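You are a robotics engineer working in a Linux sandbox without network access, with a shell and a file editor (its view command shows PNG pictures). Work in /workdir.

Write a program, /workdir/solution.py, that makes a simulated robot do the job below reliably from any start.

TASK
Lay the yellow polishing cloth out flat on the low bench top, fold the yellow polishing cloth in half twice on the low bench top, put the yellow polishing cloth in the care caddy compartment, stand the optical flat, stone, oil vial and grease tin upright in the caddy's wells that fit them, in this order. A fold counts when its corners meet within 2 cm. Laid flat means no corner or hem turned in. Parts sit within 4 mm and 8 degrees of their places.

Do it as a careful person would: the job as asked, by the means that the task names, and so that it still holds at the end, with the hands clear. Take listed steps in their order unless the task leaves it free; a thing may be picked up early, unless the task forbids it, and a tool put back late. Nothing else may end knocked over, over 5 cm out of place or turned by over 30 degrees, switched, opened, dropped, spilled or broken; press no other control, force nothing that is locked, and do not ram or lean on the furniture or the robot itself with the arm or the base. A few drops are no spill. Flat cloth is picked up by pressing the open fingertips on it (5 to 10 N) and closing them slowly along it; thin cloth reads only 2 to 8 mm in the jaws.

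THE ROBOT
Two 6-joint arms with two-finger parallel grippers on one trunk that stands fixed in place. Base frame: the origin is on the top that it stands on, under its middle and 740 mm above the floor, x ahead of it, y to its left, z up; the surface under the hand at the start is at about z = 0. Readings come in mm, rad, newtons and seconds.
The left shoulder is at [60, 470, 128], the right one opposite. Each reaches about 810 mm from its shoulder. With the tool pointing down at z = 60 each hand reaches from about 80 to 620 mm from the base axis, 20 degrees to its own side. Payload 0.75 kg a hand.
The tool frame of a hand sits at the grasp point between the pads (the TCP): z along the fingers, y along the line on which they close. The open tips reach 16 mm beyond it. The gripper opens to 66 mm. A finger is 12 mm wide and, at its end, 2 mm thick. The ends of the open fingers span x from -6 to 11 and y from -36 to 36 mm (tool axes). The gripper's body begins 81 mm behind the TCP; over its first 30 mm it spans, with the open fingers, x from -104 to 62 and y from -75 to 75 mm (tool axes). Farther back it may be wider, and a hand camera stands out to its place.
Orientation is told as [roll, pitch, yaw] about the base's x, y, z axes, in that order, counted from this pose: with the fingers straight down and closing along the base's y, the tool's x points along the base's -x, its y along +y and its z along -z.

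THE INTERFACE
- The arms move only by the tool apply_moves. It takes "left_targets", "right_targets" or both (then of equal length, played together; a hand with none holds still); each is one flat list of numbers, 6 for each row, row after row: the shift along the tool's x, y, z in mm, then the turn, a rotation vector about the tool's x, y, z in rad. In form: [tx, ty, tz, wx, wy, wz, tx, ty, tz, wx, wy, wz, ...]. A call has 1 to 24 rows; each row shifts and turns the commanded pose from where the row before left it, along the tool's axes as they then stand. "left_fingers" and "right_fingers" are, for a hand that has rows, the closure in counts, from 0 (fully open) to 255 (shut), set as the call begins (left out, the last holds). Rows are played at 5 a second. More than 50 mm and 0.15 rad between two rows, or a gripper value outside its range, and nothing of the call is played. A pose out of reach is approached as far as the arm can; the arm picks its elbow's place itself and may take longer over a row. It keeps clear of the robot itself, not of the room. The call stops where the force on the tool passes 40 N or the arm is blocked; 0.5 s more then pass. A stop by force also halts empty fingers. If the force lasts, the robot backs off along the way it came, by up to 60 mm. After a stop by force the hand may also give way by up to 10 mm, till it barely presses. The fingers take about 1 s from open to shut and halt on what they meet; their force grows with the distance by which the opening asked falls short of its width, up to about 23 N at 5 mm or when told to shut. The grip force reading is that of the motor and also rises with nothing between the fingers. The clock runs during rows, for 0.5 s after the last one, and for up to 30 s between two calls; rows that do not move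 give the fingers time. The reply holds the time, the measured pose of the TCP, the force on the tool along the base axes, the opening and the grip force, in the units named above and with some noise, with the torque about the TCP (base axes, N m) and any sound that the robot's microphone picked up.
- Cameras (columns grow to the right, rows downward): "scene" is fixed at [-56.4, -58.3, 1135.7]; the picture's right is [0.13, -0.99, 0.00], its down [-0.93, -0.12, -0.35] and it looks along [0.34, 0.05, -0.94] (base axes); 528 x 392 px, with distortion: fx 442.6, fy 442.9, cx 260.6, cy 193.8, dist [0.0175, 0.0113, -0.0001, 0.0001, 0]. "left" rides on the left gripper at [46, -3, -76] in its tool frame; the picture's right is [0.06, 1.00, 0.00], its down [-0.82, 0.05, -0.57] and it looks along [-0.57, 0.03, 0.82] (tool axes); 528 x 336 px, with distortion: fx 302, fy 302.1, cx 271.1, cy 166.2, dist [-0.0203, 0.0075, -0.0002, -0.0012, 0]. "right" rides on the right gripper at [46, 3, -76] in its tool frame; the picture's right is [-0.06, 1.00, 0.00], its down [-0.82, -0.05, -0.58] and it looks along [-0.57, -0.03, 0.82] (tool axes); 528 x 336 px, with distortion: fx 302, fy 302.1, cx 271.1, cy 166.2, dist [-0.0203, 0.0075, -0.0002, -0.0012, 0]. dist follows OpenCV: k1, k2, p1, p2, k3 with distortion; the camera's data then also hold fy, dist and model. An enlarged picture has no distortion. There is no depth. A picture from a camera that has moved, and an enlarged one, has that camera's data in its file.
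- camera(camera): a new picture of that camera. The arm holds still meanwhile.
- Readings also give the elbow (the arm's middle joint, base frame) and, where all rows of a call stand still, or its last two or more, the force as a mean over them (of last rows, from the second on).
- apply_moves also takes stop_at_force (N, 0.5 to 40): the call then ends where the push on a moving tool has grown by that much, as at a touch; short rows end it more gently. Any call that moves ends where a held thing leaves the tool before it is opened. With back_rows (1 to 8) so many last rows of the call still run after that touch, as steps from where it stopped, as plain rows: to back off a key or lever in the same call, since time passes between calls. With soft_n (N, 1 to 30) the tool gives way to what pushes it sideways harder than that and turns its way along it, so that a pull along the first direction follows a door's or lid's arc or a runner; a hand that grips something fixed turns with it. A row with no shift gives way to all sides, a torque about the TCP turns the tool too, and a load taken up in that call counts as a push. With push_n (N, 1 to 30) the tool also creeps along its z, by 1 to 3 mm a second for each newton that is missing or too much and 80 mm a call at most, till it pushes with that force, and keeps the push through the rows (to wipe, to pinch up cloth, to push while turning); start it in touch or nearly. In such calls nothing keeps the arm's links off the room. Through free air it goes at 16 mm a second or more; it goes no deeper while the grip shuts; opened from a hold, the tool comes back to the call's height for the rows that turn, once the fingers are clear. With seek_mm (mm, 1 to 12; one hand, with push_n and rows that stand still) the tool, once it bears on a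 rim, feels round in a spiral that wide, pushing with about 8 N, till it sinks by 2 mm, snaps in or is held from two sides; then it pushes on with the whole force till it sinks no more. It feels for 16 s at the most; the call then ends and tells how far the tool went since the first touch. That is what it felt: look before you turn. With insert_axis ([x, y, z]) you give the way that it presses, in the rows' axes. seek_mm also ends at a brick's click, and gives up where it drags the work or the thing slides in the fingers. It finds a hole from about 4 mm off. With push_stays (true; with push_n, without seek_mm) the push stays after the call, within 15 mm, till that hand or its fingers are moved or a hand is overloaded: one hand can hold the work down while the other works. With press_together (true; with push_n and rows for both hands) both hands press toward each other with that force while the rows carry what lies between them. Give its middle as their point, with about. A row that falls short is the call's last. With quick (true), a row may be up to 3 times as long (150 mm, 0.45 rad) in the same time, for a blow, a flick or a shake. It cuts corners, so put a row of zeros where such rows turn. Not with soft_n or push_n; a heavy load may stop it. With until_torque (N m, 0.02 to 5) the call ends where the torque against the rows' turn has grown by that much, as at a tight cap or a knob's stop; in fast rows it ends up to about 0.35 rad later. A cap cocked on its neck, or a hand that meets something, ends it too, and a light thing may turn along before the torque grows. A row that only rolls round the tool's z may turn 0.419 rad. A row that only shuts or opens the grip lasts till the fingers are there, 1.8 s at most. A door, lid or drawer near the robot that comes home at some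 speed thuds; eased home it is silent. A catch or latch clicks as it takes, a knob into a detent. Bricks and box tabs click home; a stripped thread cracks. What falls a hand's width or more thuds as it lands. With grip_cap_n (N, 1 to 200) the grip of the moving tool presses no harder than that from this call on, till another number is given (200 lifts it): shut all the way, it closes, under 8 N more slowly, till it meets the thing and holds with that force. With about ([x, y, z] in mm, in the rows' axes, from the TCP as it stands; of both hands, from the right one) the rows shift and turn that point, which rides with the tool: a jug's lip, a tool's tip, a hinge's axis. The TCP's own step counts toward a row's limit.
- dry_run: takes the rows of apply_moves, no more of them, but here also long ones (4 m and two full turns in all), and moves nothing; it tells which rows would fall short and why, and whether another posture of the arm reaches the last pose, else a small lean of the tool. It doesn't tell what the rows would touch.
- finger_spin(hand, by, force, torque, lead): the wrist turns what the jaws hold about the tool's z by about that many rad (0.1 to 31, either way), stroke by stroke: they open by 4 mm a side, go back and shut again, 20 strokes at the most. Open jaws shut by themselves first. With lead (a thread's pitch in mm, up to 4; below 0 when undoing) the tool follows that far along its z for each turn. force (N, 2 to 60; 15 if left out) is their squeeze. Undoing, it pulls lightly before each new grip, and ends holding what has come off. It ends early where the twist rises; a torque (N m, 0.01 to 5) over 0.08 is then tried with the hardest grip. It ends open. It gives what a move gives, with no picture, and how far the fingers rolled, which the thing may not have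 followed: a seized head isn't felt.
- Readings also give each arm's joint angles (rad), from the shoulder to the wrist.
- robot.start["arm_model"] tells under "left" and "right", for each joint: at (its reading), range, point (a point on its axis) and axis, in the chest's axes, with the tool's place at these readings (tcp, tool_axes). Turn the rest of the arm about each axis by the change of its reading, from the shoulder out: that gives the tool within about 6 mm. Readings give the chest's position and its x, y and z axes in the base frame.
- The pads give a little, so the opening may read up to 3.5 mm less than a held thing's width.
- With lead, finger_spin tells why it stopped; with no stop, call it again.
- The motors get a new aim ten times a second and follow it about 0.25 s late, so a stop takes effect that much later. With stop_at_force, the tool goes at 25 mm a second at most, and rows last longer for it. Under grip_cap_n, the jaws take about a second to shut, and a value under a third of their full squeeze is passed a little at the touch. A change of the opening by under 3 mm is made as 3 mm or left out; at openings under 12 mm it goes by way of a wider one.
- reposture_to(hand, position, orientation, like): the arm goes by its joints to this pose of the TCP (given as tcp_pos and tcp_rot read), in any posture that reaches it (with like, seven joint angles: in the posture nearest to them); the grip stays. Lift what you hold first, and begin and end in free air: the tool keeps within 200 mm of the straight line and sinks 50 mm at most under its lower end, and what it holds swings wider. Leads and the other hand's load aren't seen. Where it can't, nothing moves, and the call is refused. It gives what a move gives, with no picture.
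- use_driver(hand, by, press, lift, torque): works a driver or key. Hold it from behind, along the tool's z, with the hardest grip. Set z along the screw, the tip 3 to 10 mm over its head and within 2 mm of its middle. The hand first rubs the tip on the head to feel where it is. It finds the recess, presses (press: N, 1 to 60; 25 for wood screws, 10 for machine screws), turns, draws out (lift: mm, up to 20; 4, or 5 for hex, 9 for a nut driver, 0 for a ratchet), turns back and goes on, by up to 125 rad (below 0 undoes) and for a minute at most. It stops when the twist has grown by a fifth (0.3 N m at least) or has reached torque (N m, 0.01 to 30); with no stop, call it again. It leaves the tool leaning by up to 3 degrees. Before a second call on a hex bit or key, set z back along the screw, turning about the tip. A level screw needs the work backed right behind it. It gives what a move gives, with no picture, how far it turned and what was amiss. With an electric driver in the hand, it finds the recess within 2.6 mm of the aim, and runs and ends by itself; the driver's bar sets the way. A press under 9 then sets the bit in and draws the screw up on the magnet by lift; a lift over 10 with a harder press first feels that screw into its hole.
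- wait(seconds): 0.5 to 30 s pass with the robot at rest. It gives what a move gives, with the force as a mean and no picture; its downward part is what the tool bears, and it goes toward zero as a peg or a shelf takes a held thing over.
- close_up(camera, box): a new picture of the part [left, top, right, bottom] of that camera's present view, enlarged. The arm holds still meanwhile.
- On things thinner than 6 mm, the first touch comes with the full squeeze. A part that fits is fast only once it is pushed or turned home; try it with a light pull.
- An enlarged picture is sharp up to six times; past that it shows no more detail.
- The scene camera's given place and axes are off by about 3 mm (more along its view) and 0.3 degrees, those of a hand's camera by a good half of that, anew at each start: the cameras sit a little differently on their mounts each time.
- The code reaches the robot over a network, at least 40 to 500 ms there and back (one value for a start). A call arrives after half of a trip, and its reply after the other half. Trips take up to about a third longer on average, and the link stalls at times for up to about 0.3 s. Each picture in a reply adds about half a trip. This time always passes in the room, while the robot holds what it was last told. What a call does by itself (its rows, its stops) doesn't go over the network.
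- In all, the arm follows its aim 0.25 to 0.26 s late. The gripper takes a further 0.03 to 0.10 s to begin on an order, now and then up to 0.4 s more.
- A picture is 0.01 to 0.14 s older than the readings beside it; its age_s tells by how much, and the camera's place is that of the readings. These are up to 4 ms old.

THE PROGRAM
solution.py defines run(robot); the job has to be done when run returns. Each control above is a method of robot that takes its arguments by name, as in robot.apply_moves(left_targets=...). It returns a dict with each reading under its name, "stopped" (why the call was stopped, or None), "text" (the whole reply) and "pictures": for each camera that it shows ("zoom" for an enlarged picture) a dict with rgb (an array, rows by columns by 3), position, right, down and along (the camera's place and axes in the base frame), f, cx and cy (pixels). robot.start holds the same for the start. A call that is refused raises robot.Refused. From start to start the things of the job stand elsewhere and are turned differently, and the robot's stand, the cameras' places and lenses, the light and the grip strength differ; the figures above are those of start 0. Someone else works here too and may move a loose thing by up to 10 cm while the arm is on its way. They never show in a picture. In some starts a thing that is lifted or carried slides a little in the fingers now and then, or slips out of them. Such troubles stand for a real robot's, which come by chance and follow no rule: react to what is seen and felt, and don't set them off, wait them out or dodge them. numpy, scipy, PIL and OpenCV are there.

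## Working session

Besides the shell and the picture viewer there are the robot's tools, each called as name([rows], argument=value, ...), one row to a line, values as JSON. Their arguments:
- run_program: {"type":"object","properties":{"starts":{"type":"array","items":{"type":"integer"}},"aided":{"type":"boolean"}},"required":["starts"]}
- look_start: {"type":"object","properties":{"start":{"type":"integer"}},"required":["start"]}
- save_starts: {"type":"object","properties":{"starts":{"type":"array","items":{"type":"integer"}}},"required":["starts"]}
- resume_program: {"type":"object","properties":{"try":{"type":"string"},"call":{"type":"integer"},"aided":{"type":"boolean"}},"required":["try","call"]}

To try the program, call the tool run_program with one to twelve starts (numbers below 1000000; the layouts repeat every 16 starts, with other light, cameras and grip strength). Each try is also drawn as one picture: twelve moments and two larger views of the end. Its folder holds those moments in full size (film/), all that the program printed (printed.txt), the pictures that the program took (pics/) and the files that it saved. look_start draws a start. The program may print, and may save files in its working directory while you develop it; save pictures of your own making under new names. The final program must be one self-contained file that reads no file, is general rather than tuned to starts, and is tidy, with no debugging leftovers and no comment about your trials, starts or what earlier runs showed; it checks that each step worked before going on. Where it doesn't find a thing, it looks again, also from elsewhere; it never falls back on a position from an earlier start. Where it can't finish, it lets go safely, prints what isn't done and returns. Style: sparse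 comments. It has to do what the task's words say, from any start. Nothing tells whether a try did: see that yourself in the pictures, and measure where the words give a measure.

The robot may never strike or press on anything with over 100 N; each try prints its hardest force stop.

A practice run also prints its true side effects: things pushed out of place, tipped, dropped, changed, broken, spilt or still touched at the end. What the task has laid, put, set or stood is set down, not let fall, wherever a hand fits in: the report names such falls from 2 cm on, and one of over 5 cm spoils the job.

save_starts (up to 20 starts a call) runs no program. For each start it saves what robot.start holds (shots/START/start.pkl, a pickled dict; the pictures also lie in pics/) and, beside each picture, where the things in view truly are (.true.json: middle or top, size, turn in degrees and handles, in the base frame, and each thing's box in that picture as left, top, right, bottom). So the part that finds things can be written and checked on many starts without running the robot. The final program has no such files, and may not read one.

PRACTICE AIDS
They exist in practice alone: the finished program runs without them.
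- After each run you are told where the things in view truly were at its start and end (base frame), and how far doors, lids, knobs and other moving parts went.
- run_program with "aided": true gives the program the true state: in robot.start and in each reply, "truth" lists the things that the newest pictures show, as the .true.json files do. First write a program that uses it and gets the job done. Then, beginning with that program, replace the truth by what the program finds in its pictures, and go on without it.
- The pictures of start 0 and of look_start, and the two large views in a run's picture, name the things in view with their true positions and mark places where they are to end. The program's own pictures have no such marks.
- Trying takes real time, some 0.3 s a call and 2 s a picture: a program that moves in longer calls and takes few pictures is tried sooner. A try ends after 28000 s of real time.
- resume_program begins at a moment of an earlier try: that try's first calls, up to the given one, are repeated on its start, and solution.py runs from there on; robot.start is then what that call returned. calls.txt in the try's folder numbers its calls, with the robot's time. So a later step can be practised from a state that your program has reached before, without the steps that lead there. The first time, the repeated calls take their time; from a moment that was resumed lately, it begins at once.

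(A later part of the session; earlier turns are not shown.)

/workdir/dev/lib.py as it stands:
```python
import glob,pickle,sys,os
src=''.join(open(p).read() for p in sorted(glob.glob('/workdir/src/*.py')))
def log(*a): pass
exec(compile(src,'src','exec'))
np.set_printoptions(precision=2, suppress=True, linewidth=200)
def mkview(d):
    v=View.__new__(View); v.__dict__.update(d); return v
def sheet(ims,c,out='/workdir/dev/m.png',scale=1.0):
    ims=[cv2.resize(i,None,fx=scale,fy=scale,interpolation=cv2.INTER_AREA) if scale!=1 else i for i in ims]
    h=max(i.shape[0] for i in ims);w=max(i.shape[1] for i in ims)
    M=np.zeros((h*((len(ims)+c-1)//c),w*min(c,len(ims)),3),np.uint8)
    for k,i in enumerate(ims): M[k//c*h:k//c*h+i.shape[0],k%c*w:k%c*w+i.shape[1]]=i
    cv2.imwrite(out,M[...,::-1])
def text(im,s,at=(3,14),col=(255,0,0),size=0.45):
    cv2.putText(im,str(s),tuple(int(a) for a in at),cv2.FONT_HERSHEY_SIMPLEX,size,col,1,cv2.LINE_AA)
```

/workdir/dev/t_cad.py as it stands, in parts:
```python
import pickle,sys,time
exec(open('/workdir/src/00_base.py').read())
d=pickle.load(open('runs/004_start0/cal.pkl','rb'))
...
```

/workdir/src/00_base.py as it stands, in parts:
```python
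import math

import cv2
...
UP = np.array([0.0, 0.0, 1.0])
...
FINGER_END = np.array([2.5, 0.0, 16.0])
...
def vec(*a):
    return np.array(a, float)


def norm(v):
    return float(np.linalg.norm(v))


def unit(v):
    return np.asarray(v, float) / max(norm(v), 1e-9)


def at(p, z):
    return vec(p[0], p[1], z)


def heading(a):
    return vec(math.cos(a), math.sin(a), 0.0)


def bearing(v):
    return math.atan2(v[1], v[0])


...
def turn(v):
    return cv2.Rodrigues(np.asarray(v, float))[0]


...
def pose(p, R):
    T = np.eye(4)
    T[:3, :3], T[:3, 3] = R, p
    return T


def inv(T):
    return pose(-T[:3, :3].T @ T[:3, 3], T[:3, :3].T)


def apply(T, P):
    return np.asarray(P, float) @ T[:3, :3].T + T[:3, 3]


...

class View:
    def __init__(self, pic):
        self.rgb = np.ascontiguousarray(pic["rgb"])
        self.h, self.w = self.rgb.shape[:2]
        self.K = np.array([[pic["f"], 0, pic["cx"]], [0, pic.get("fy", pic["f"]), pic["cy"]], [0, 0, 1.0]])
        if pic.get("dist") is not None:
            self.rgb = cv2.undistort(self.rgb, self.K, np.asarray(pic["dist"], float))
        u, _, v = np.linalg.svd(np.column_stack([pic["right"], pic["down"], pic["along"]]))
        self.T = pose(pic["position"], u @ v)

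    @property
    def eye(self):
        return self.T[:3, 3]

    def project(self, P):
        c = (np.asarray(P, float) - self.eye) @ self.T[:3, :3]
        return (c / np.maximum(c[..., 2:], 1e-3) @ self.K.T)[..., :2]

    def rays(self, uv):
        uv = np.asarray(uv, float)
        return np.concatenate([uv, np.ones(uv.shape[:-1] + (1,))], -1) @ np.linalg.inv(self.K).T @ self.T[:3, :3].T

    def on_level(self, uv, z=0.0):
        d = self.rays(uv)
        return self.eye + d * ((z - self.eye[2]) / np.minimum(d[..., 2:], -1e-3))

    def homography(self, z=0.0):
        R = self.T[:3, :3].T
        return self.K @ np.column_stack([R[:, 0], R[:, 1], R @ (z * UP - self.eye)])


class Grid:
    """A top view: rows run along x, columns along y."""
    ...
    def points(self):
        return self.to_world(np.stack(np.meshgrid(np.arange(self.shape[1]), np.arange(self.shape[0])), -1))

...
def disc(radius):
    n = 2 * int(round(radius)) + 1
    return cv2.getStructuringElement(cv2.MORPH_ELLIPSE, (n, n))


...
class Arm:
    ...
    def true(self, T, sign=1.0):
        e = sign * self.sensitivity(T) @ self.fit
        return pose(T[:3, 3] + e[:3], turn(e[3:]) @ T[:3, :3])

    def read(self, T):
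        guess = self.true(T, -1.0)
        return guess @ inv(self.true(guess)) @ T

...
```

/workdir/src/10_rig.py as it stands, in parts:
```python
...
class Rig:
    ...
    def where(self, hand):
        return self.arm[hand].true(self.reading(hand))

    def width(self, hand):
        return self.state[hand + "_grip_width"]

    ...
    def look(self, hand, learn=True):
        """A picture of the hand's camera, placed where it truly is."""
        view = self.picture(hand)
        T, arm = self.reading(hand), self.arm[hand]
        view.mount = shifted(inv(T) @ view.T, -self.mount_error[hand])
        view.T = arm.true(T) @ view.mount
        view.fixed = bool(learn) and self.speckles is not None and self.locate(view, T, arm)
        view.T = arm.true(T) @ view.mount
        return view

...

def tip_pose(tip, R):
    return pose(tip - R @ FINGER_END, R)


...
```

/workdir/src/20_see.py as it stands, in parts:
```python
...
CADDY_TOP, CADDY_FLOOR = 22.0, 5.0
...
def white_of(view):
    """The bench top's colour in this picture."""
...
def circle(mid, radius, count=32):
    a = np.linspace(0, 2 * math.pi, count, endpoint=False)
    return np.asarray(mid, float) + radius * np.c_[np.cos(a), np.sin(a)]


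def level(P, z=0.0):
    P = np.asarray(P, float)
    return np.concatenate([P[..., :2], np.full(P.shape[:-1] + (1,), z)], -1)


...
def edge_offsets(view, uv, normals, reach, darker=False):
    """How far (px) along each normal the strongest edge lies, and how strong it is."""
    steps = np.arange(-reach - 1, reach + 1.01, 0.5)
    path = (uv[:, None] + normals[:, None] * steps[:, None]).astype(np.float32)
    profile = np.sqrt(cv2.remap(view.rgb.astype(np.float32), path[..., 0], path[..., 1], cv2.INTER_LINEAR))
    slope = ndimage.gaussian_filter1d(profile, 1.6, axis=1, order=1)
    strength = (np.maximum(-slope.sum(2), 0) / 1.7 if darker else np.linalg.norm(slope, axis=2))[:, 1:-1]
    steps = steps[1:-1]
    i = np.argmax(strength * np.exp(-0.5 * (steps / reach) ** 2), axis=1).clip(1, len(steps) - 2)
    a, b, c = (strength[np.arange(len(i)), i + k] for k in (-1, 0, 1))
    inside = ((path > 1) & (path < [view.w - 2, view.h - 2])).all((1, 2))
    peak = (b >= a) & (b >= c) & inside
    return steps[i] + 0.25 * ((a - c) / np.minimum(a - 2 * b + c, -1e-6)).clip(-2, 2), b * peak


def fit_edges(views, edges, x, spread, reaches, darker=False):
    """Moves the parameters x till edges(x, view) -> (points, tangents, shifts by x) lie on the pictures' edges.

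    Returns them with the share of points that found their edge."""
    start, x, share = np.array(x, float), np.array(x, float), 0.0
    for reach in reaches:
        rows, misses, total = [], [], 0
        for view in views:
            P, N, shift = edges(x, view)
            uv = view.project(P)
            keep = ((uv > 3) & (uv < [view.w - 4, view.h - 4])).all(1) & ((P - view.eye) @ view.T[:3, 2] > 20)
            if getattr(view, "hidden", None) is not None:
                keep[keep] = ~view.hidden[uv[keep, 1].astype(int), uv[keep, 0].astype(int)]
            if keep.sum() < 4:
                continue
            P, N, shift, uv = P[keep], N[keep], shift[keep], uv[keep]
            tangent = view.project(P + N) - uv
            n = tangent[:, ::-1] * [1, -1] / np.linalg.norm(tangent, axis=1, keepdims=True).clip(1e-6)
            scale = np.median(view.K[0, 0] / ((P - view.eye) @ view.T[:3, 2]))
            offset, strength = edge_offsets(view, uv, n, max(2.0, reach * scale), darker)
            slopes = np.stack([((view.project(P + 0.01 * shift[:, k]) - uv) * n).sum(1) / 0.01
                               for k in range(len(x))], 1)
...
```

View /workdir/dev/m.png

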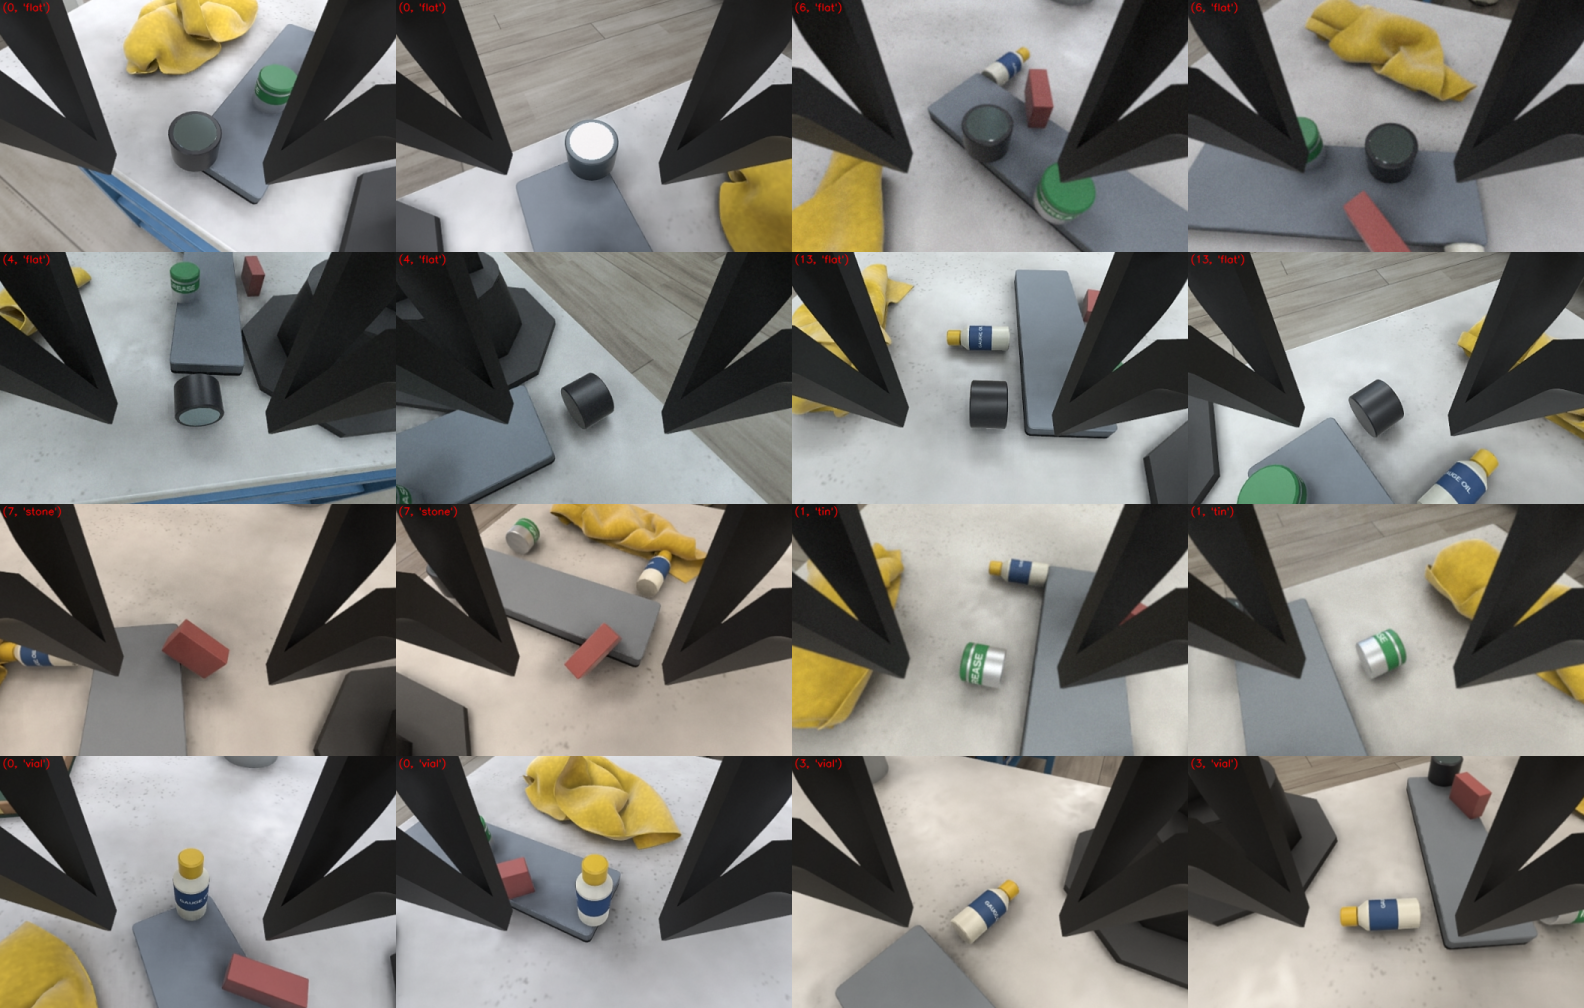

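```bash
cd /workdir; cat > src/25_parts.py <<'E'


# ---------------------------------------------------------------- finding the parts

PARTS = ("flat", "stone", "vial", "tin")
HALF = {"flat": vec(22, 22, 16), "stone": vec(9, 25, 17), "vial": vec(14, 14, 36), "tin": vec(18, 18, 18)}
BOARD_HALF = vec(130, 40, 9)
# Coloured bands: colour, radius, lower and upper end, and whether each end's face shows that colour.
BANDS = {"flat": [("dark", 22.0, -16.0, 16.0, True, True)], "stone": [("red", None, -17.0, 17.0, True, True)],
         "vial": [("blue", 14.0, -16.0, 9.0, False, False), ("yellow", 9.0, 22.0, 36.0, False, True)],
         "tin": [("green", 18.0, -3.0, 18.0, False, True)]}
CORNERS = np.array([[x, y, z] for x in (-1, 1) for y in (-1, 1) for z in (-1, 1)], float)


def tint(view, colour):
    """How much (0 to 1) each pixel has of this colour."""
    r, g, b = cv2.split(cv2.GaussianBlur((view.rgb / white_of(view)).astype(np.float32), (0, 0), 0.6))
    value, lo, hi = {"red": (np.minimum(r - g, r - 2 * g + b) / (r + 0.05), 0.1, 0.36),
                     "green": ((g - np.maximum(r, b)) / (g + 0.05), 0.06, 0.33),
                     "blue": ((b - np.maximum(r, g)) / (b + 0.05), 0.12, 0.42),
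                     "yellow": ((np.minimum(r, g) - b) / (r + 0.05), 0.18, 0.52),
                     "dark": (-np.log((r + g + b) / 3 + 0.02), 0.45, 1.45)}[colour]
    return np.clip((value - lo) / (hi - lo), 0, 1)


def layers_of(name, views):
    """One picture for each view and band, bright where the band's colour is."""
    layers = []
    for view in views:
        for band in BANDS[name]:
            layer = copy.copy(view)
            layer.band, layer.tint = band, tint(view, band[0])
            layer.rgb = np.dstack([255 * layer.tint ** 2] * 3)
            layers.append(layer)
    return layers


def rim_of(name, band, eye):
    """Points, tangents and outward directions of a band's outline as seen from eye, in the part's frame."""
    _, radius, low, high, *faces = band
    pieces, marks = [], np.linspace(0.1, 0.9, 7)[:, None]
    if radius is None:
        half = HALF[name]
        for k, (s, t) in ((k, st) for k in range(3) for st in ((1, 1), (1, -1), (-1, 1), (-1, -1))):
            run, a, b = np.roll(np.eye(3), -k, 0) * [[1], [s], [t]]
            if (eye @ a > half @ abs(a)) != (eye @ b > half @ abs(b)):
                pieces.append(((a + b + run * (2 * marks - 1)) * half, run, a + b))
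    else:
        toward, spread = bearing(eye), math.acos(min(1.0, radius / max(norm(eye[:2]), 1e-6)))
        for s in (-1, 1) if spread > 0.3 else ():
            out = heading(toward + s * spread)
            pieces.append((radius * out + UP * (low + (high - low) * marks), UP, out))
        for z, sign, coloured in zip((low, high), (-1, 1), faces):
            behind = coloured and sign * (eye[2] - z) > 0
            a = np.linspace(-0.93, 0.93, 14) * (math.pi - spread if behind else spread) + toward + math.pi * behind
            out = np.c_[np.cos(a), np.sin(a), 0 * a]
            pieces.append((radius * out + z * UP, np.cross(UP, out), out + sign * UP * 0 if behind else sign * UP))
    P, D, out = (np.vstack([np.broadcast_to(piece[k], piece[0].shape) for piece in pieces]) for k in range(3))
    return P, D * np.where((np.cross(D, out) * (eye - P)).sum(1) > 0, -1, 1)[:, None]


def contrast(name, layers, T):
    """How well (0 to 1) the part's outline at this pose follows the colour's edges."""
    found = []
    for layer in layers:
        P, D = rim_of(name, layer.band, apply(inv(T), layer.eye))
        P, D = apply(T, P), D @ T[:3, :3].T
        uv = layer.project(P)
        keep = layer.shows(uv)
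        n = (layer.project(P + D) - uv)[:, ::-1] * [1, -1]
        n *= max(1.5, 1.2 * layer.scale(T[:3, 3])) / np.linalg.norm(n, axis=1, keepdims=True).clip(1e-6)
        inner, outer = (ndimage.map_coordinates(layer.tint, (uv + s * n)[keep].T[::-1], order=1) for s in (-1, 1))
        found.append(np.clip((inner - outer) / (0.3 if name == "flat" else 0.6), -0.5, 1))
    found = np.concatenate(found)
    return found.sum() / max(len(found), 30)


def refine(name, layers, T, reaches, spread=(15, 15, 15, 0.5, 0.5, 0.5), free=np.eye(6)):
    """Fits the part's pose; the rows of free are the shifts and turns that it may make."""
    def moved(x):
        x = x @ free
        return pose(T[:3, 3] + x[:3], turn(x[3:]) @ T[:3, :3])

    def edges(x, layer):
        M = moved(x)
        P, D = rim_of(name, layer.band, apply(inv(M), layer.eye))
        P = P @ M[:3, :3].T
        return P + M[:3, 3], D @ M[:3, :3].T, free[:, :3] + np.cross(free[:, 3:], P[:, None])

    return moved(fit_edges(layers, edges, np.zeros(len(free)), spread, reaches, darker=True)[0])


def blob_score(name, layers, P):
    """How much the pictures show a patch of the part's colour and size at these points."""
    total, seen = 0.0, 0.0
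    for layer in layers:
        size = {"flat": 17.0, "stone": 13.0, "vial": 10.0, "tin": 13.0}[name] * layer.scale(P.mean(0))
        image = layer.tint
        if name == "flat":
            glare = (layer.glare & (cv2.dilate(image, disc(size)) > 0.5)).astype(np.uint8)
            image = np.maximum(image ** 2, cv2.dilate(glare, disc(size / 8)))
        blob = cv2.GaussianBlur(image, (0, 0), 0.6 * size) - cv2.GaussianBlur(image, (0, 0), 1.5 * size)
        uv = layer.project(P)
        shown = layer.shows(uv)
        weight = 0.3 if layer.band[0] == "yellow" else 1.0
        total = total + weight * shown * ndimage.map_coordinates(blob, uv.T[::-1], order=1)
        seen = seen + weight * shown
    return total / np.maximum(seen, 0.75 * np.max(seen) + 1e-6)


def postures(name):
    """Ways in which the part may stand, lie or lean."""
    if name == "stone":
        tilts = [(0, 0), (0, 90), (90, 0), (0, 45), (45, 0), (-45, 0), (0, -45)]
        return [turn([0, 0, a]) @ turn(np.radians([*t, 0])) for t in tilts for a in np.radians(np.arange(0, 180, 30))]
    tilts = [(0, 1), (45, 6), (90, 12)] + [(180, 1)] * (name != "flat")
    return [turn([0, 0, 2 * math.pi * k / n]) @ turn([0, math.radians(t), 0]) for t, n in tilts for k in range(n)]


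def fit_part(name, views, near, reach=40.0):
    """The part's pose near this place, and how well it fits the pictures."""
    layers = layers_of(name, views)
    steps = np.arange(-reach, reach + 1, 3.0)
    heights = np.arange(10.0, 62, 4) if len(views) > 1 else [near[2]]
    P = np.stack(np.meshgrid(steps + near[0], steps + near[1], heights), -1).reshape(-1, 3)
    mid = P[np.argmax(blob_score(name, layers, P))]
    _, _, low, high, *_ = BANDS[name][0]
    spread = (15, 15, 15 if len(views) > 1 else 4, 0.5, 0.5, 0.5)
    fits = [refine(name, layers, pose(mid - R[:, 2] * (low + high) / 2, R), (9, 6, 4), spread) for R in postures(name)]
    fits.sort(key=lambda T: -contrast(name, layers, T))
    fits = [refine(name, layers, T, (4, 3, 2, 1.5), spread) for T in fits[:4]]
    return max(((T, contrast(name, layers, T)) for T in fits), key=lambda fit: fit[1])
E
python3 - <<'E'
p='/workdir/src/00_base.py'; s=open(p).read()
s=s.replace("import math\n","import copy\nimport math\n",1)
s=s.replace('''class View:
    def __init__''','''class View:
    hidden = None

    def __init__''')
s=s.replace('''    def project(self, P):''','''    @property
    def glare(self):
        return self.raw.min(2) > 235

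    def scale(self, P):
        """Pixels to the millimetre at this point."""
        return self.K[0, 0] / max((P - self.eye) @ self.T[:3, 2], 30.0)

    def shows(self, uv):
        inside = ((uv > 3) & (uv < [self.w - 4, self.h - 4])).all(1)
        if self.hidden is not None:
            inside[inside] = ~self.hidden[uv[inside, 1].astype(int), uv[inside, 0].astype(int)]
        return inside

    def project(self, P):''').replace('''    @property
    def glare(self):
        return self.raw.min(2) > 235

''','')
open(p,'w').write(s)
p='/workdir/src/25_parts.py'; s=open(p).read()
s=s.replace("layer.band, layer.tint = band, tint(view, band[0])","layer.band, layer.tint, layer.glare = band, tint(view, band[0]), view.rgb.min(2) > 228")
s=s.replace("out + sign * UP * 0 if behind","out if behind")
open(p,'w').write(s)
p='/workdir/src/20_see.py'; s=open(p).read()
s=s.replace('''            keep = ((uv > 3) & (uv < [view.w - 4, view.h - 4])).all(1) & ((P - view.eye) @ view.T[:3, 2] > 20)
            if getattr(view, "hidden", None) is not None:
                keep[keep] = ~view.hidden[uv[keep, 1].astype(int), uv[keep, 0].astype(int)]
''','''            keep = view.shows(uv) & ((P - view.eye) @ view.T[:3, 2] > 20)
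''')
s=s.replace("profile = np.sqrt(cv2.remap(view.rgb.astype(np.float32), path","profile = np.sqrt(cv2.remap(view.rgb.astype(np.float32, copy=False), path")
open(p,'w').write(s)
p='/workdir/src/10_rig.py'; s=open(p).read()
s=s.replace('''        view.T = arm.true(T) @ view.mount
        view.fixed''','''        view.T = view.mount
        view.hidden = fingers_in(view, self.width(hand))
        view.T = arm.true(T) @ view.mount
        view.fixed''')
s=s.replace('''def tip_pose(tip, R):''','''def fingers_in(view, opening):
    """Where the fingers hide the view of a hand's camera, which is placed in the tool's frame."""
    hidden = np.zeros((view.h, view.w), np.uint8)
    for s in (-1, 1):
        finger = [[x + np.sign(x) * 0.24 * d, s * (opening / 2 + t * (2.5 + 0.42 * d)), FINGER_END[2] - d]
                  for d in (0, 68) for x in (-2.5, 8.0) for t in (0, 1)]
        cv2.fillConvexPoly(hidden, cv2.convexHull(view.project(finger).round().astype(np.int32)), 1)
    return cv2.dilate(hidden, disc(4)) > 0


def tip_pose(tip, R):''')
open(p,'w').write(s)
E
cat > dev/pfit.py <<'E'
from lib import *
import time
def load(s):
    D=pickle.load(open(f'/workdir/runs/054_start{s}/parts.pkl','rb'))
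    for n in PARTS:
        D[n]=[mkview(d) for d in D[n]]
        for v in D[n][1:]:
            T=v.T; v.T=v.mount; v.hidden=fingers_in(v,66); v.T=T
    return D
def draw(n,v,T,size=130):
    uv=v.project(T[:3,3]); k=size/110/v.scale(T[:3,3])
    A=np.array([[k,0,size/2-k*uv[0]],[0,k,size/2-k*uv[1]]])
    rgb=v.rgb.copy()
    if v.hidden is not None: rgb[v.hidden]=rgb[v.hidden]//2+[60,0,0]
    im=cv2.warpAffine(rgb,A,(size,size),flags=cv2.INTER_CUBIC)
    for b in BANDS[n]:
        P,D=rim_of(n,b,apply(inv(T),v.eye))
        for q in v.project(apply(T,P))*k+A[:,2]: 
            if 0<=q.min() and q.max()<size-1: im[int(q[1]+.5),int(q[0]+.5)]=(255,0,255)
    return im
if __name__=='__main__':
    ims=[]
    for s in (0,1,3,4,6,7,9,11,13,15):
        D=load(s); out=[]
        for n in PARTS:
            c=np.array(D['truth'][n]['centre'],float); t0=time.time()
            V=[D[n][k] for k in (0,1,-1)]
            T,q=fit_part(n,V,at(c+(12,-9,0),25))
            tilt=math.degrees(math.acos(np.clip(T[2,2],-1,1)))
            out.append('%s %s t%.0f/%d q%.2f %.1fs'%(n,(T[:3,3]-c).round(1),tilt,D['truth'][n]['tilt'],q,time.time()-t0))
            ims+=[draw(n,v,T) for v in V]
        print(s,' | '.join(out))
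    sheet(ims,12)
E
cd dev; python3 pfit.py
```

```text
0 flat [-1.7  2.5  8.5] t101/0 q0.10 0.4s | stone [-11.2 -30.5 -20.2] t51/0 q0.07 0.5s | vial [  5.9  -2.7 -16. ] t99/0 q0.10 0.5s | tin [ -2.4 -10.5   1.9] t159/0 q0.26 0.3s
1 flat [ 8.5 14.4 -5.9] t67/0 q0.08 0.4s | stone [ 4.2 45.8 27. ] t88/0 q0.08 0.6s | vial [16.   9.3 -3.9] t86/90 q0.14 0.5s | tin [10.3 -1.6  3.6] t94/90 q0.25 0.3s
3 flat [-6.6  4.7  0.9] t78/0 q0.07 0.4s | stone [-27.4  -1.2  15.6] t80/0 q0.10 0.5s | vial [-5.4 -3.  -1.8] t76/90 q0.07 0.5s | tin [ -8.7  -7.7 -10.1] t69/90 q0.20 0.3s
4 flat [  4.8 -10.9  -7.5] t35/90 q0.19 0.4s | stone [-20.8   6.6 -12.9] t65/0 q0.00 0.5s | vial [ 5.4 -6.8  3.1] t96/90 q0.10 0.5s | tin [-5.3 -4.2 22.9] t158/0 q0.19 0.3s
6 flat [-13.2  -7.9 -14.6] t86/0 q0.05 0.4s | stone [ 18.1 -12.3  -5.8] t58/0 q0.02 0.5s | vial [ -5.4 -16.4   2.6] t95/90 q0.07 0.5s | tin [-3.7 -7.7  9.6] t172/0 q0.13 0.3s
7 flat [ 10.6   9.2 -18.2] t79/0 q0.11 0.4s | stone [  3.7 -26.  -11.6] t72/34 q0.15 0.4s | vial [ -8.1 -10.2   6.5] t22/90 q0.08 0.5s | tin [15.  -2.2  0. ] t89/90 q0.27 0.3s
9 flat [-2.9  2.6 -5.7] t74/0 q0.13 0.4s | stone [  0.9   5.7 -14.7] t32/90 q-0.02 0.5s | vial [-12.7 -14.2 -25.5] t144/0 q0.10 0.5s | tin [-17.3  -3.1  -2.8] t100/90 q0.22 0.3s
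11 flat [ 2.7 -4.9 -0.4] t48/90 q0.07 0.3s | stone [-16.9   2.3  -1.9] t94/90 q-0.01 0.3s | vial [-12.    7.1 -23.9] t35/0 q0.12 0.5s | tin [-6.7  9.7  9.9] t162/0 q0.24 0.3s
13 flat [  3.8  -0.4 -18.3] t71/90 q0.05 0.3s | stone [-26.5 -13.9 -34.3] t50/90 q0.01 0.3s | vial [ 0.3 -6.5 -3.5] t110/90 q0.10 0.5s | tin [-4.7 -5.  23.4] t159/0 q0.09 0.2s
15 flat [ 0.6 18.7  3.8] t51/0 q0.15 0.3s | stone [ 19.1   8.9 -28.9] t90/0 q0.06 0.4s | vial [ 3.4 22.4 -3.9] t76/90 q0.05 0.5s | tin [3.7 7.5 0.4] t90/90 q0.27 0.3s
```

View /workdir/dev/m.png

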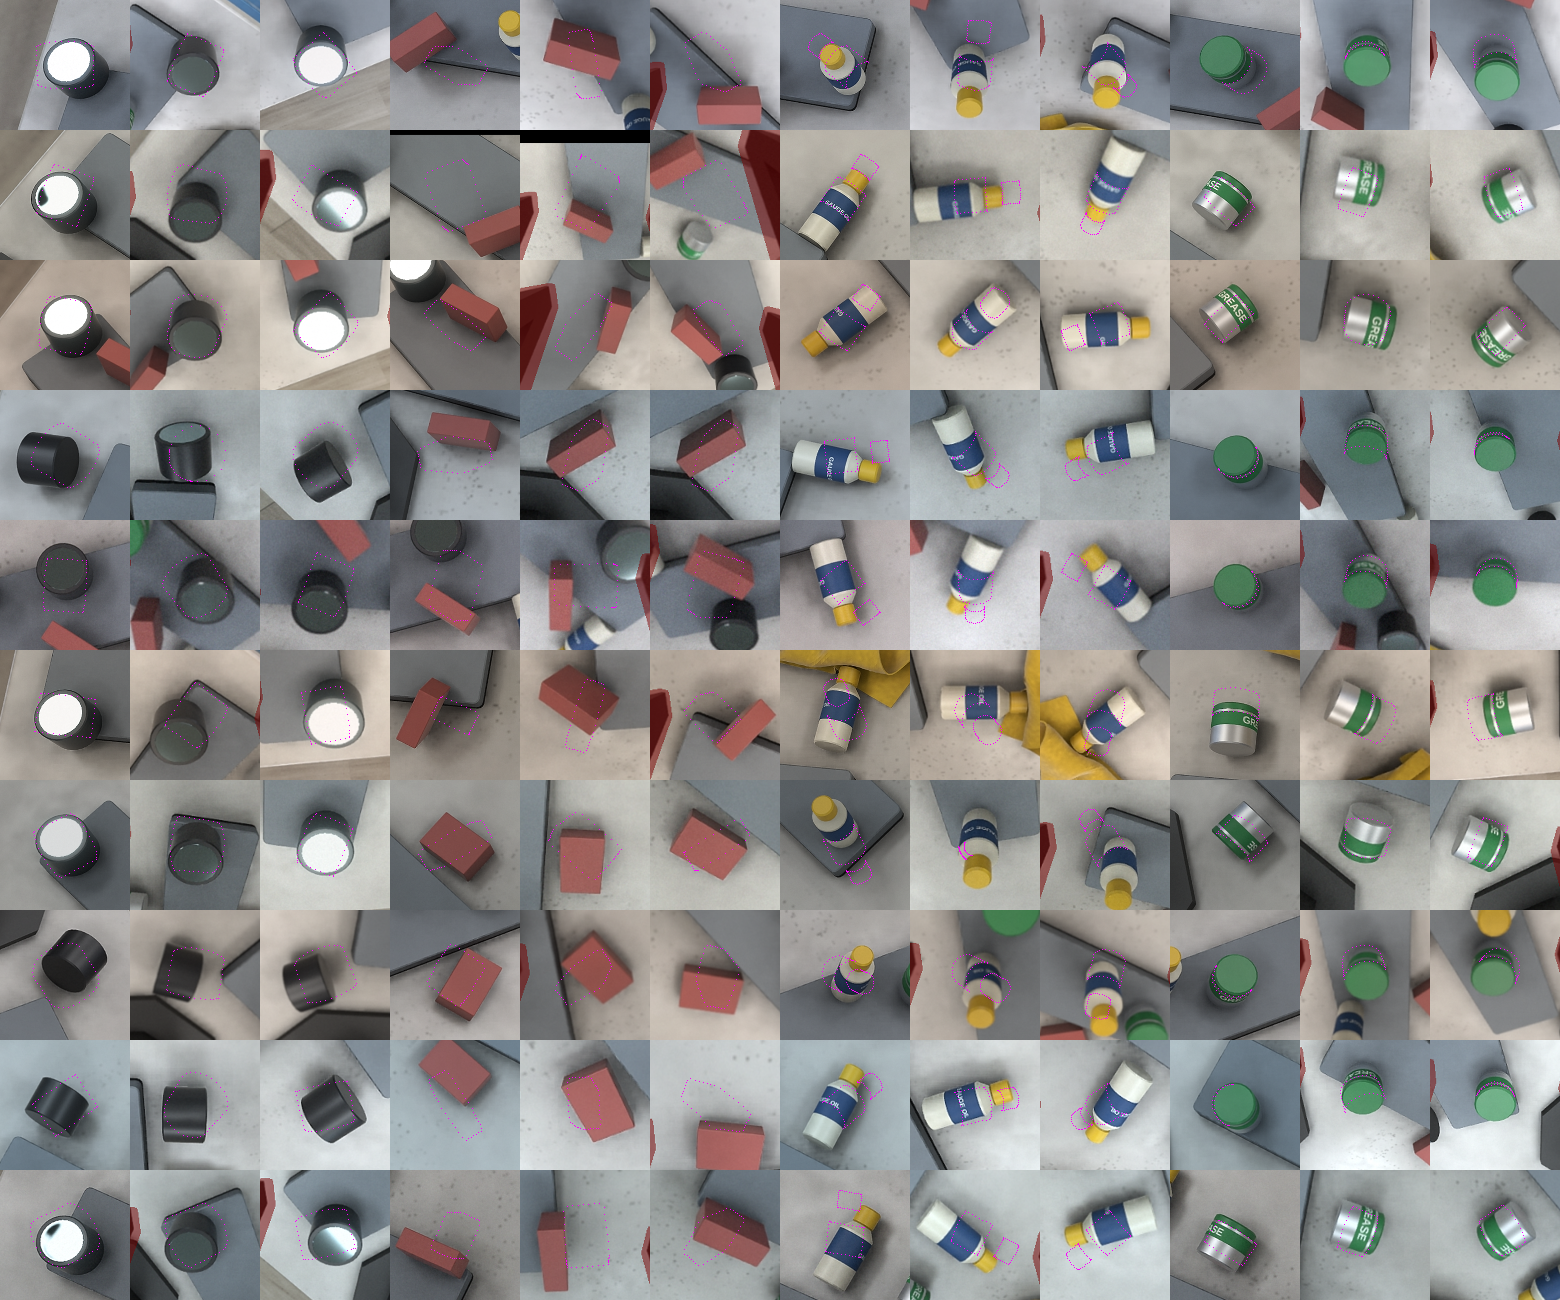

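```bash
cd /workdir; sed -i 's/(eye - P)).sum(1) > 0, -1, 1)/(eye - P)).sum(1) > 0, 1, -1)/' src/25_parts.py; cd dev; python3 pfit.py
```

```text
0 flat [-0.3 -2.7 -1.3] t4/0 q0.62 0.4s | stone [-0.  -3.4 -1.1] t2/0 q0.89 0.6s | vial [-0.4 -3.1 -0.6] t0/0 q0.79 0.5s | tin [ 0.2 -2.4 -0.5] t3/0 q0.91 0.3s
1 flat [1.7 6.4 1.5] t4/0 q0.47 0.4s | stone [ 2.2  7.7 -1.6] t2/0 q0.77 0.5s | vial [ 1.   7.4 -0.3] t95/90 q0.70 0.5s | tin [-0.1  7.4 -0.4] t99/90 q0.67 0.3s
3 flat [-4.4  0.5 -1. ] t2/0 q0.57 0.4s | stone [-3.9  0.6 -0.7] t1/0 q0.84 0.5s | vial [-4.5 -0.5 -0.3] t94/90 q0.72 0.5s | tin [-5.7 -0.4  0.4] t96/90 q0.77 0.3s
4 flat [-3.2 -2.3 -1.7] t89/90 q0.65 0.3s | stone [-3.4 -0.9 -0.9] t5/0 q0.65 0.6s | vial [-2.1 -0.6 -0.7] t93/90 q0.76 0.5s | tin [-2.7 -0.5 -0.4] t6/0 q0.90 0.3s
6 flat [-2.6 -7.9 -5. ] t4/0 q0.76 0.4s | stone [-2.8 -8.7 -0.9] t3/0 q0.85 0.5s | vial [-3.  -8.1  0.4] t95/90 q0.75 0.5s | tin [-4.2 -8.5 -0.9] t2/0 q0.91 0.3s
7 flat [ 2.5 -2.5 -0.7] t4/0 q0.57 0.4s | stone [ 1.9 -1.5 -1. ] t32/34 q0.83 0.5s | vial [ 1.2 -2.8 -0.3] t92/90 q0.47 0.5s | tin [ 1.  -3.5  0. ] t98/90 q0.73 0.3s
9 flat [-2.4  0.1 -5.2] t2/0 q0.42 0.4s | stone [-2.6 -2.6 -0.7] t85/90 q0.78 0.5s | vial [-2.2 -1.7 -1. ] t1/0 q0.79 0.5s | tin [-2.3 -2.8 -0. ] t98/90 q0.77 0.3s
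11 flat [-7.2  9.1 -3.1] t94/90 q0.57 0.3s | stone [-5.1  8.1 -1.5] t90/90 q0.74 0.5s | vial [-5.2  7.7 -1.5] t0/0 q0.70 0.5s | tin [-5.7  6.5 -0.5] t6/0 q0.87 0.3s
13 flat [-4.6 -2.1 -2.3] t89/90 q0.86 0.4s | stone [-4.7 -0.7 -0.2] t90/90 q0.79 0.5s | vial [-5.3 -1.2 -0.8] t94/90 q0.73 0.5s | tin [-4.  -0.7 -0.7] t2/0 q0.89 0.3s
15 flat [-5.9 13.2  0.1] t2/0 q0.58 0.4s | stone [-5.  11.7 -0.7] t2/0 q0.90 0.5s | vial [-5.4 13.1  0.3] t94/90 q0.74 0.5s | tin [-6.2 12.4 -0.1] t98/90 q0.75 0.3s
```

View /workdir/dev/m.png

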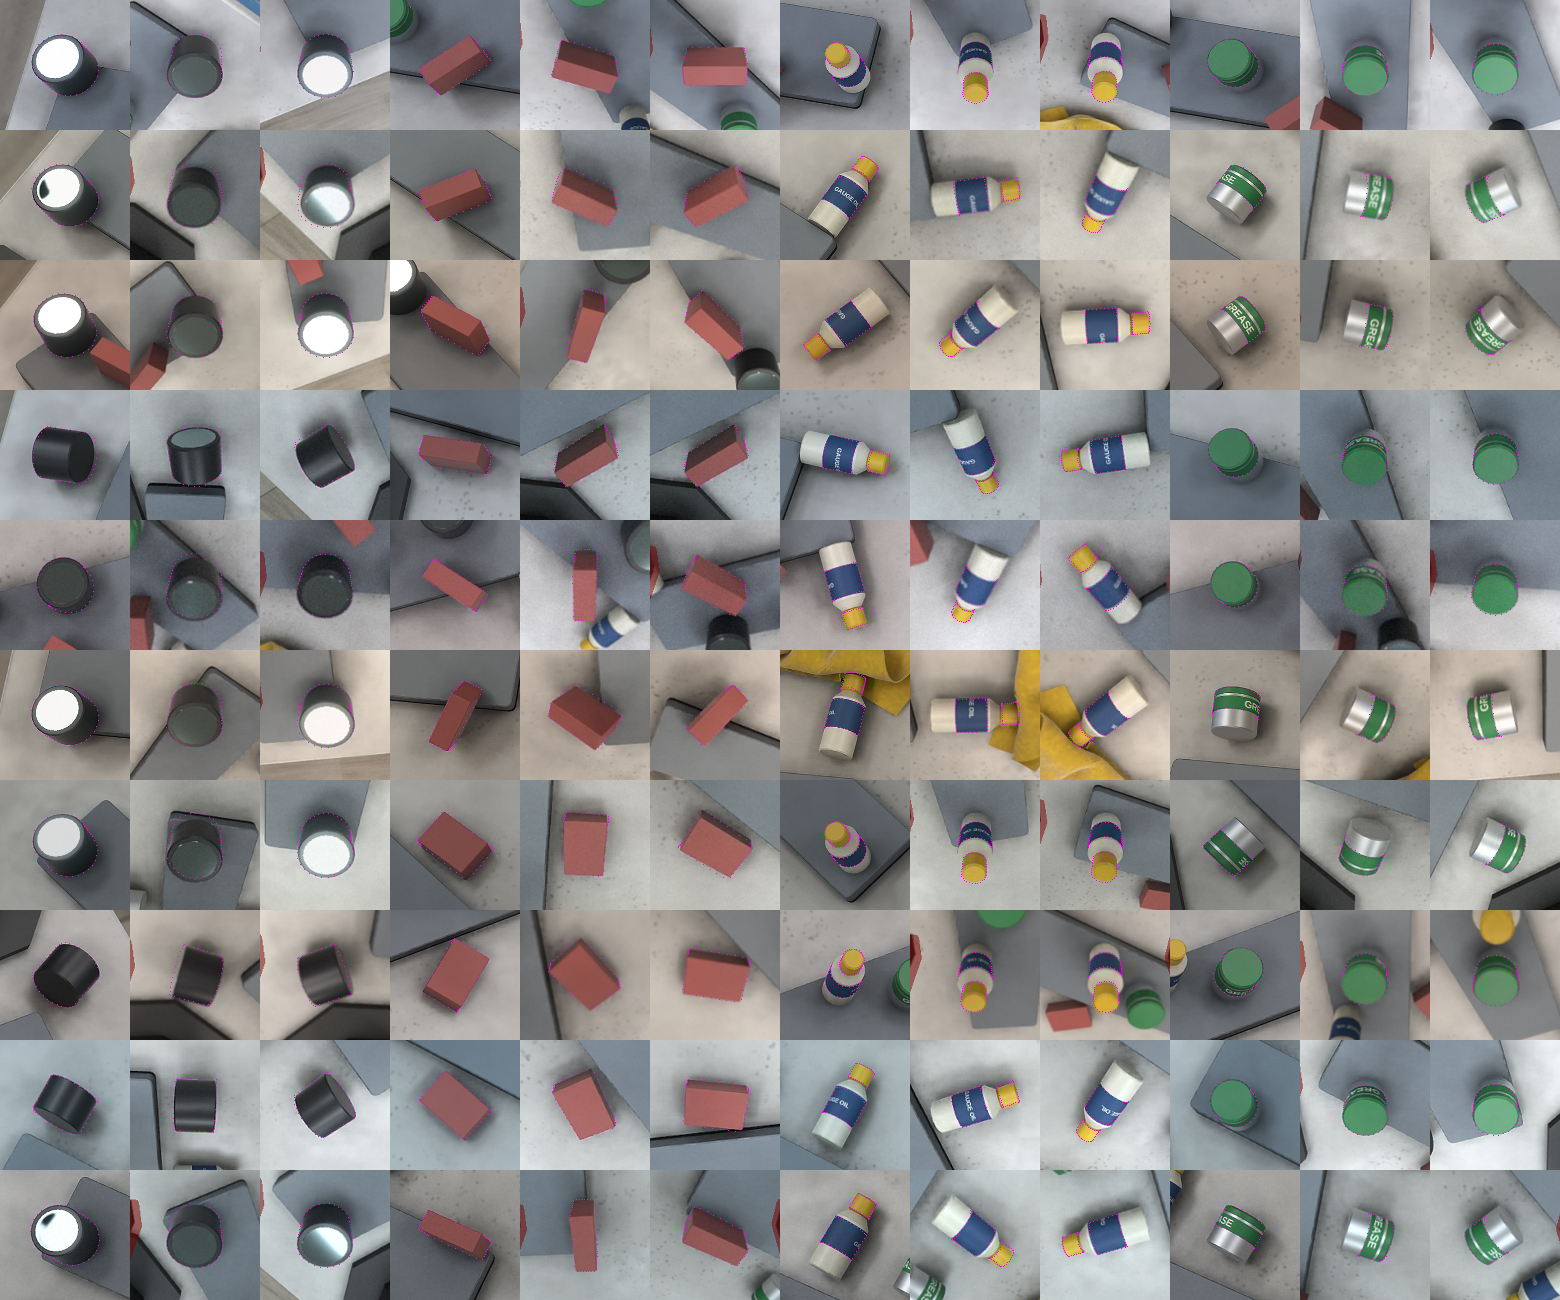

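```bash
cd /workdir; cat >> src/25_parts.py <<'E'


def height_of(name, R):
    """How far the part reaches below its middle when turned so."""
    if name == "stone":
        return abs(R[2]) @ HALF[name]
    return HALF[name][0] * norm(R[2, :2]) + HALF[name][2] * abs(R[2, 2])


def at_rest(name, layers, T):
    """The pose fitted anew as standing or lying squarely on the bench or the board, if it nearly does."""
    R = T[:3, :3]
    if name == "stone" or abs(R[2, 2]) > 0.7:
        k = np.argmax(abs(R[2])) if name == "stone" else 2
        up = R[:, k] * np.sign(R[2, k])
    else:
        up = unit(UP - R[2, 2] * R[:, 2])
    if up[2] < math.cos(0.24):
        return T
    R = turn(unit(np.cross(up, UP)) * math.acos(min(1.0, up[2]))) @ R
    z = height_of(name, R) + np.array([0.0, 2 * BOARD_HALF[2], CADDY_FLOOR])
    z = z[np.argmin(abs(z - T[2, 3]) + [0, 0, 99])]
    if abs(z - T[2, 3]) > 8:
        return T
    return refine(name, layers, pose(at(T[:3, 3], z), R), (3, 2, 1.5), (8, 8, 0.3), np.eye(6)[[0, 1, 5]])
E
cat > dev/dims.py <<'E'
from pfit import *
S=(0,1,3,4,6,7,9,11,13,15); data={s:load(s) for s in S}
for n in PARTS:
    cases=[]
    for s in S:
        D=data[s]; c=np.array(D['truth'][n]['centre'],float); V=D[n]
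        T,q=fit_part(n,V,at(c,25)); L=layers_of(n,V); cases.append([L,at_rest(n,L,T)])
    B=[list(b) for b in BANDS[n]]; H=HALF[n].copy()
    def score():
        tot=0
        for c in cases:
            for i,l in enumerate(c[0]): l.band=tuple(B[i%len(B)])
            T=at_rest(n,c[0],c[1]); tot+=fine(c[0],T)
        return tot/len(cases)
    def fine(L,T):
        e=[]
        for l in L:
            P,D=rim_of(n,l.band,apply(inv(T),l.eye)); P,D=apply(T,P),D@T[:3,:3].T; uv=l.project(P); t=l.project(P+D)-uv
            nn=t[:,::-1]*[1,-1]/np.linalg.norm(t,axis=1,keepdims=True); k=l.scale(T[:3,3])
            o,st=edge_offsets(l,uv,nn,2.5*k,True); e.append(np.exp(-.5*(o/k/0.6)**2)*(st>.12))
        return np.concatenate(e).mean()
    best=score(); print(n,'start',best)
    for step in (1,.5,.25):
        for rep in range(2):
            for tgt,j in ([(HALF[n],0),(HALF[n],1),(HALF[n],2)] if n=='stone' else [(b,j) for b in B for j in (1,2,3)]):
                for d in (step,-step):
                    tgt[j]+=d; sc=score()
                    if sc>best: best=sc; break
                    tgt[j]-=d
    print(n,best,B,HALF[n]); HALF[n][:]=H
E
cd dev; time python3 dims.py
```

```text
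flat start 0.3990518144027835
flat 0.5563199487460321 [['dark', 21.25, -15.75, 15.0, True, True]] [22. 22. 16.]
stone start 0.5083803567066261
stone 0.6847233255397522 [['red', None, -17.0, 17.0, True, True]] [ 8.5  24.5  16.75]
vial start 0.4885900486383671
vial 0.7201119094268588 [['blue', 13.75, -14.75, 9.5, False, False], ['yellow', 8.5, 20.5, 35.0, False, True]] [14. 14. 36.]
tin start 0.5704800442494345
tin 0.7485010277740043 [['green', 18.0, -2.25, 16.75, False, True]] [18. 18. 18.]
real	0m46.104s
user	0m45.153s
sys	0m0.412s
```

```bash
cd /workdir; python3 - <<'E'
p='/workdir/src/25_parts.py'; s=open(p).read()
s=s.replace('''[("dark", 22.0, -16.0, 16.0, True, True)]''','''[("dark", 21.4, -15.4, 15.4, True, True)]''')
s=s.replace('''("blue", 14.0, -16.0, 9.0, False, False), ("yellow", 9.0, 22.0, 36.0, False, True)''','''("blue", 13.8, -14.5, 9.8, False, False), ("yellow", 8.5, 20.8, 35.3, False, True)''')
s=s.replace('''("green", 18.0, -3.0, 18.0, False, True)''','''("green", 18.0, -2.0, 17.0, False, True)''')
s=s.replace("        half = HALF[name]\n","        half = HALF[name] - 0.4\n")
s+='''

def glass_shows(view, T, end):
    """How much the middle of this end face of the flat differs from its rim; None if it is not in sight."""
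    face = apply(T, 15.5 * end * UP)
    if unit(view.eye - face) @ T[:3, 2] * end < 0.3:
        return None
    rings = [view.project(apply(T, level(circle((0, 0), r, 24), 15.5 * end))) for r in (13.0, 19.6)]
    shown = view.shows(rings[0]) & view.shows(rings[1])
    if shown.sum() < 12:
        return None
    inner, rim = (np.log(cv2.remap(cv2.blur(view.rgb, (2, 2)), *uv[shown, None].astype(np.float32).T, cv2.INTER_LINEAR)[0] + 8.0)
                  for uv in rings)
    gap = np.median(inner - rim, axis=0)
    return gap
'''
open(p,'w').write(s)
E
cat > dev/glass.py <<'E'
from pfit import *
ims=[]
for s in (0,1,3,4,6,7,9,11,13,15):
    D=load(s); n='flat'; c=np.array(D['truth'][n]['centre'],float); V=D[n]
    T,q=fit_part(n,V,at(c,25)); L=layers_of(n,V); T=at_rest(n,L,T)
    print(s,round(contrast(n,L,T),2),T[:3,2],[(e,g) for v in V for e in (1,-1) for g in [glass_shows(v,T,e)] if g is not None])
    for v in V:
        for e in (1,-1):
            if glass_shows(v,T,e) is not None:
                g=Grid((-26,-26),(26,26),.5); uv=v.project(apply(T,level(g.points(),15.5*e))).astype(np.float32)
                im=cv2.remap(v.rgb,uv[...,0],uv[...,1],cv2.INTER_CUBIC); im=(255*(im/255.)**.6).astype(np.uint8); text(im,(s,e)); ims.append(im)
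sheet(ims,13)
E
cd dev; python3 glass.py | sed 's/array//g'
```

```text
0 0.69 [-0. -0.  1.] [(1, ([0.88, 0.79, 0.7 ])), (1, ([0.13, 0.21, 0.15])), (1, ([0.25, 0.34, 0.31])), (1, ([0.59, 0.51, 0.46]))]
1 0.46 [-0. -0.  1.] [(1, ([0.75, 0.7 , 0.71])), (1, ([0.19, 0.25, 0.23])), (1, ([0.2 , 0.24, 0.25])), (1, ([0.2 , 0.23, 0.24]))]
3 0.68 [-0. -0.  1.] [(1, ([0.79, 0.8 , 0.84])), (1, ([0.16, 0.23, 0.2 ])), (1, ([0.27, 0.35, 0.32])), (1, ([0.5 , 0.47, 0.48]))]
4 0.72 [ 0.04  1.   -0.  ] [(-1, ([0.  , 0.  , 0.01])), (1, ([0.64, 0.72, 0.73])), (1, ([0.63, 0.73, 0.74]))]
6 0.93 [-0. -0.  1.] [(1, ([0.01, 0.11, 0.06])), (1, ([0.17, 0.28, 0.23])), (1, ([0.08, 0.17, 0.12])), (1, ([0.18, 0.27, 0.21]))]
7 0.53 [ 0. -0.  1.] [(1, ([0.9 , 0.88, 0.9 ])), (1, ([0.04, 0.12, 0.1 ])), (1, ([0.47, 0.47, 0.5 ])), (1, ([0.54, 0.51, 0.52]))]
9 0.64 [0. 0. 1.] [(1, ([0.7 , 0.64, 0.64])), (1, ([0.1 , 0.2 , 0.17])), (1, ([0.11, 0.2 , 0.17])), (1, ([0.49, 0.44, 0.43]))]
11 0.85 [-0.43  0.9  -0.  ] [(-1, ([-0.01,  0.  ,  0.  ]))]
13 0.99 [ 0.98  0.18 -0.  ] []
15 0.72 [-0.  0.  1.] [(1, ([0.9 , 0.85, 0.83])), (1, ([0.16, 0.23, 0.21])), (1, ([0.17, 0.24, 0.21])), (1, ([0.33, 0.42, 0.42]))]
```

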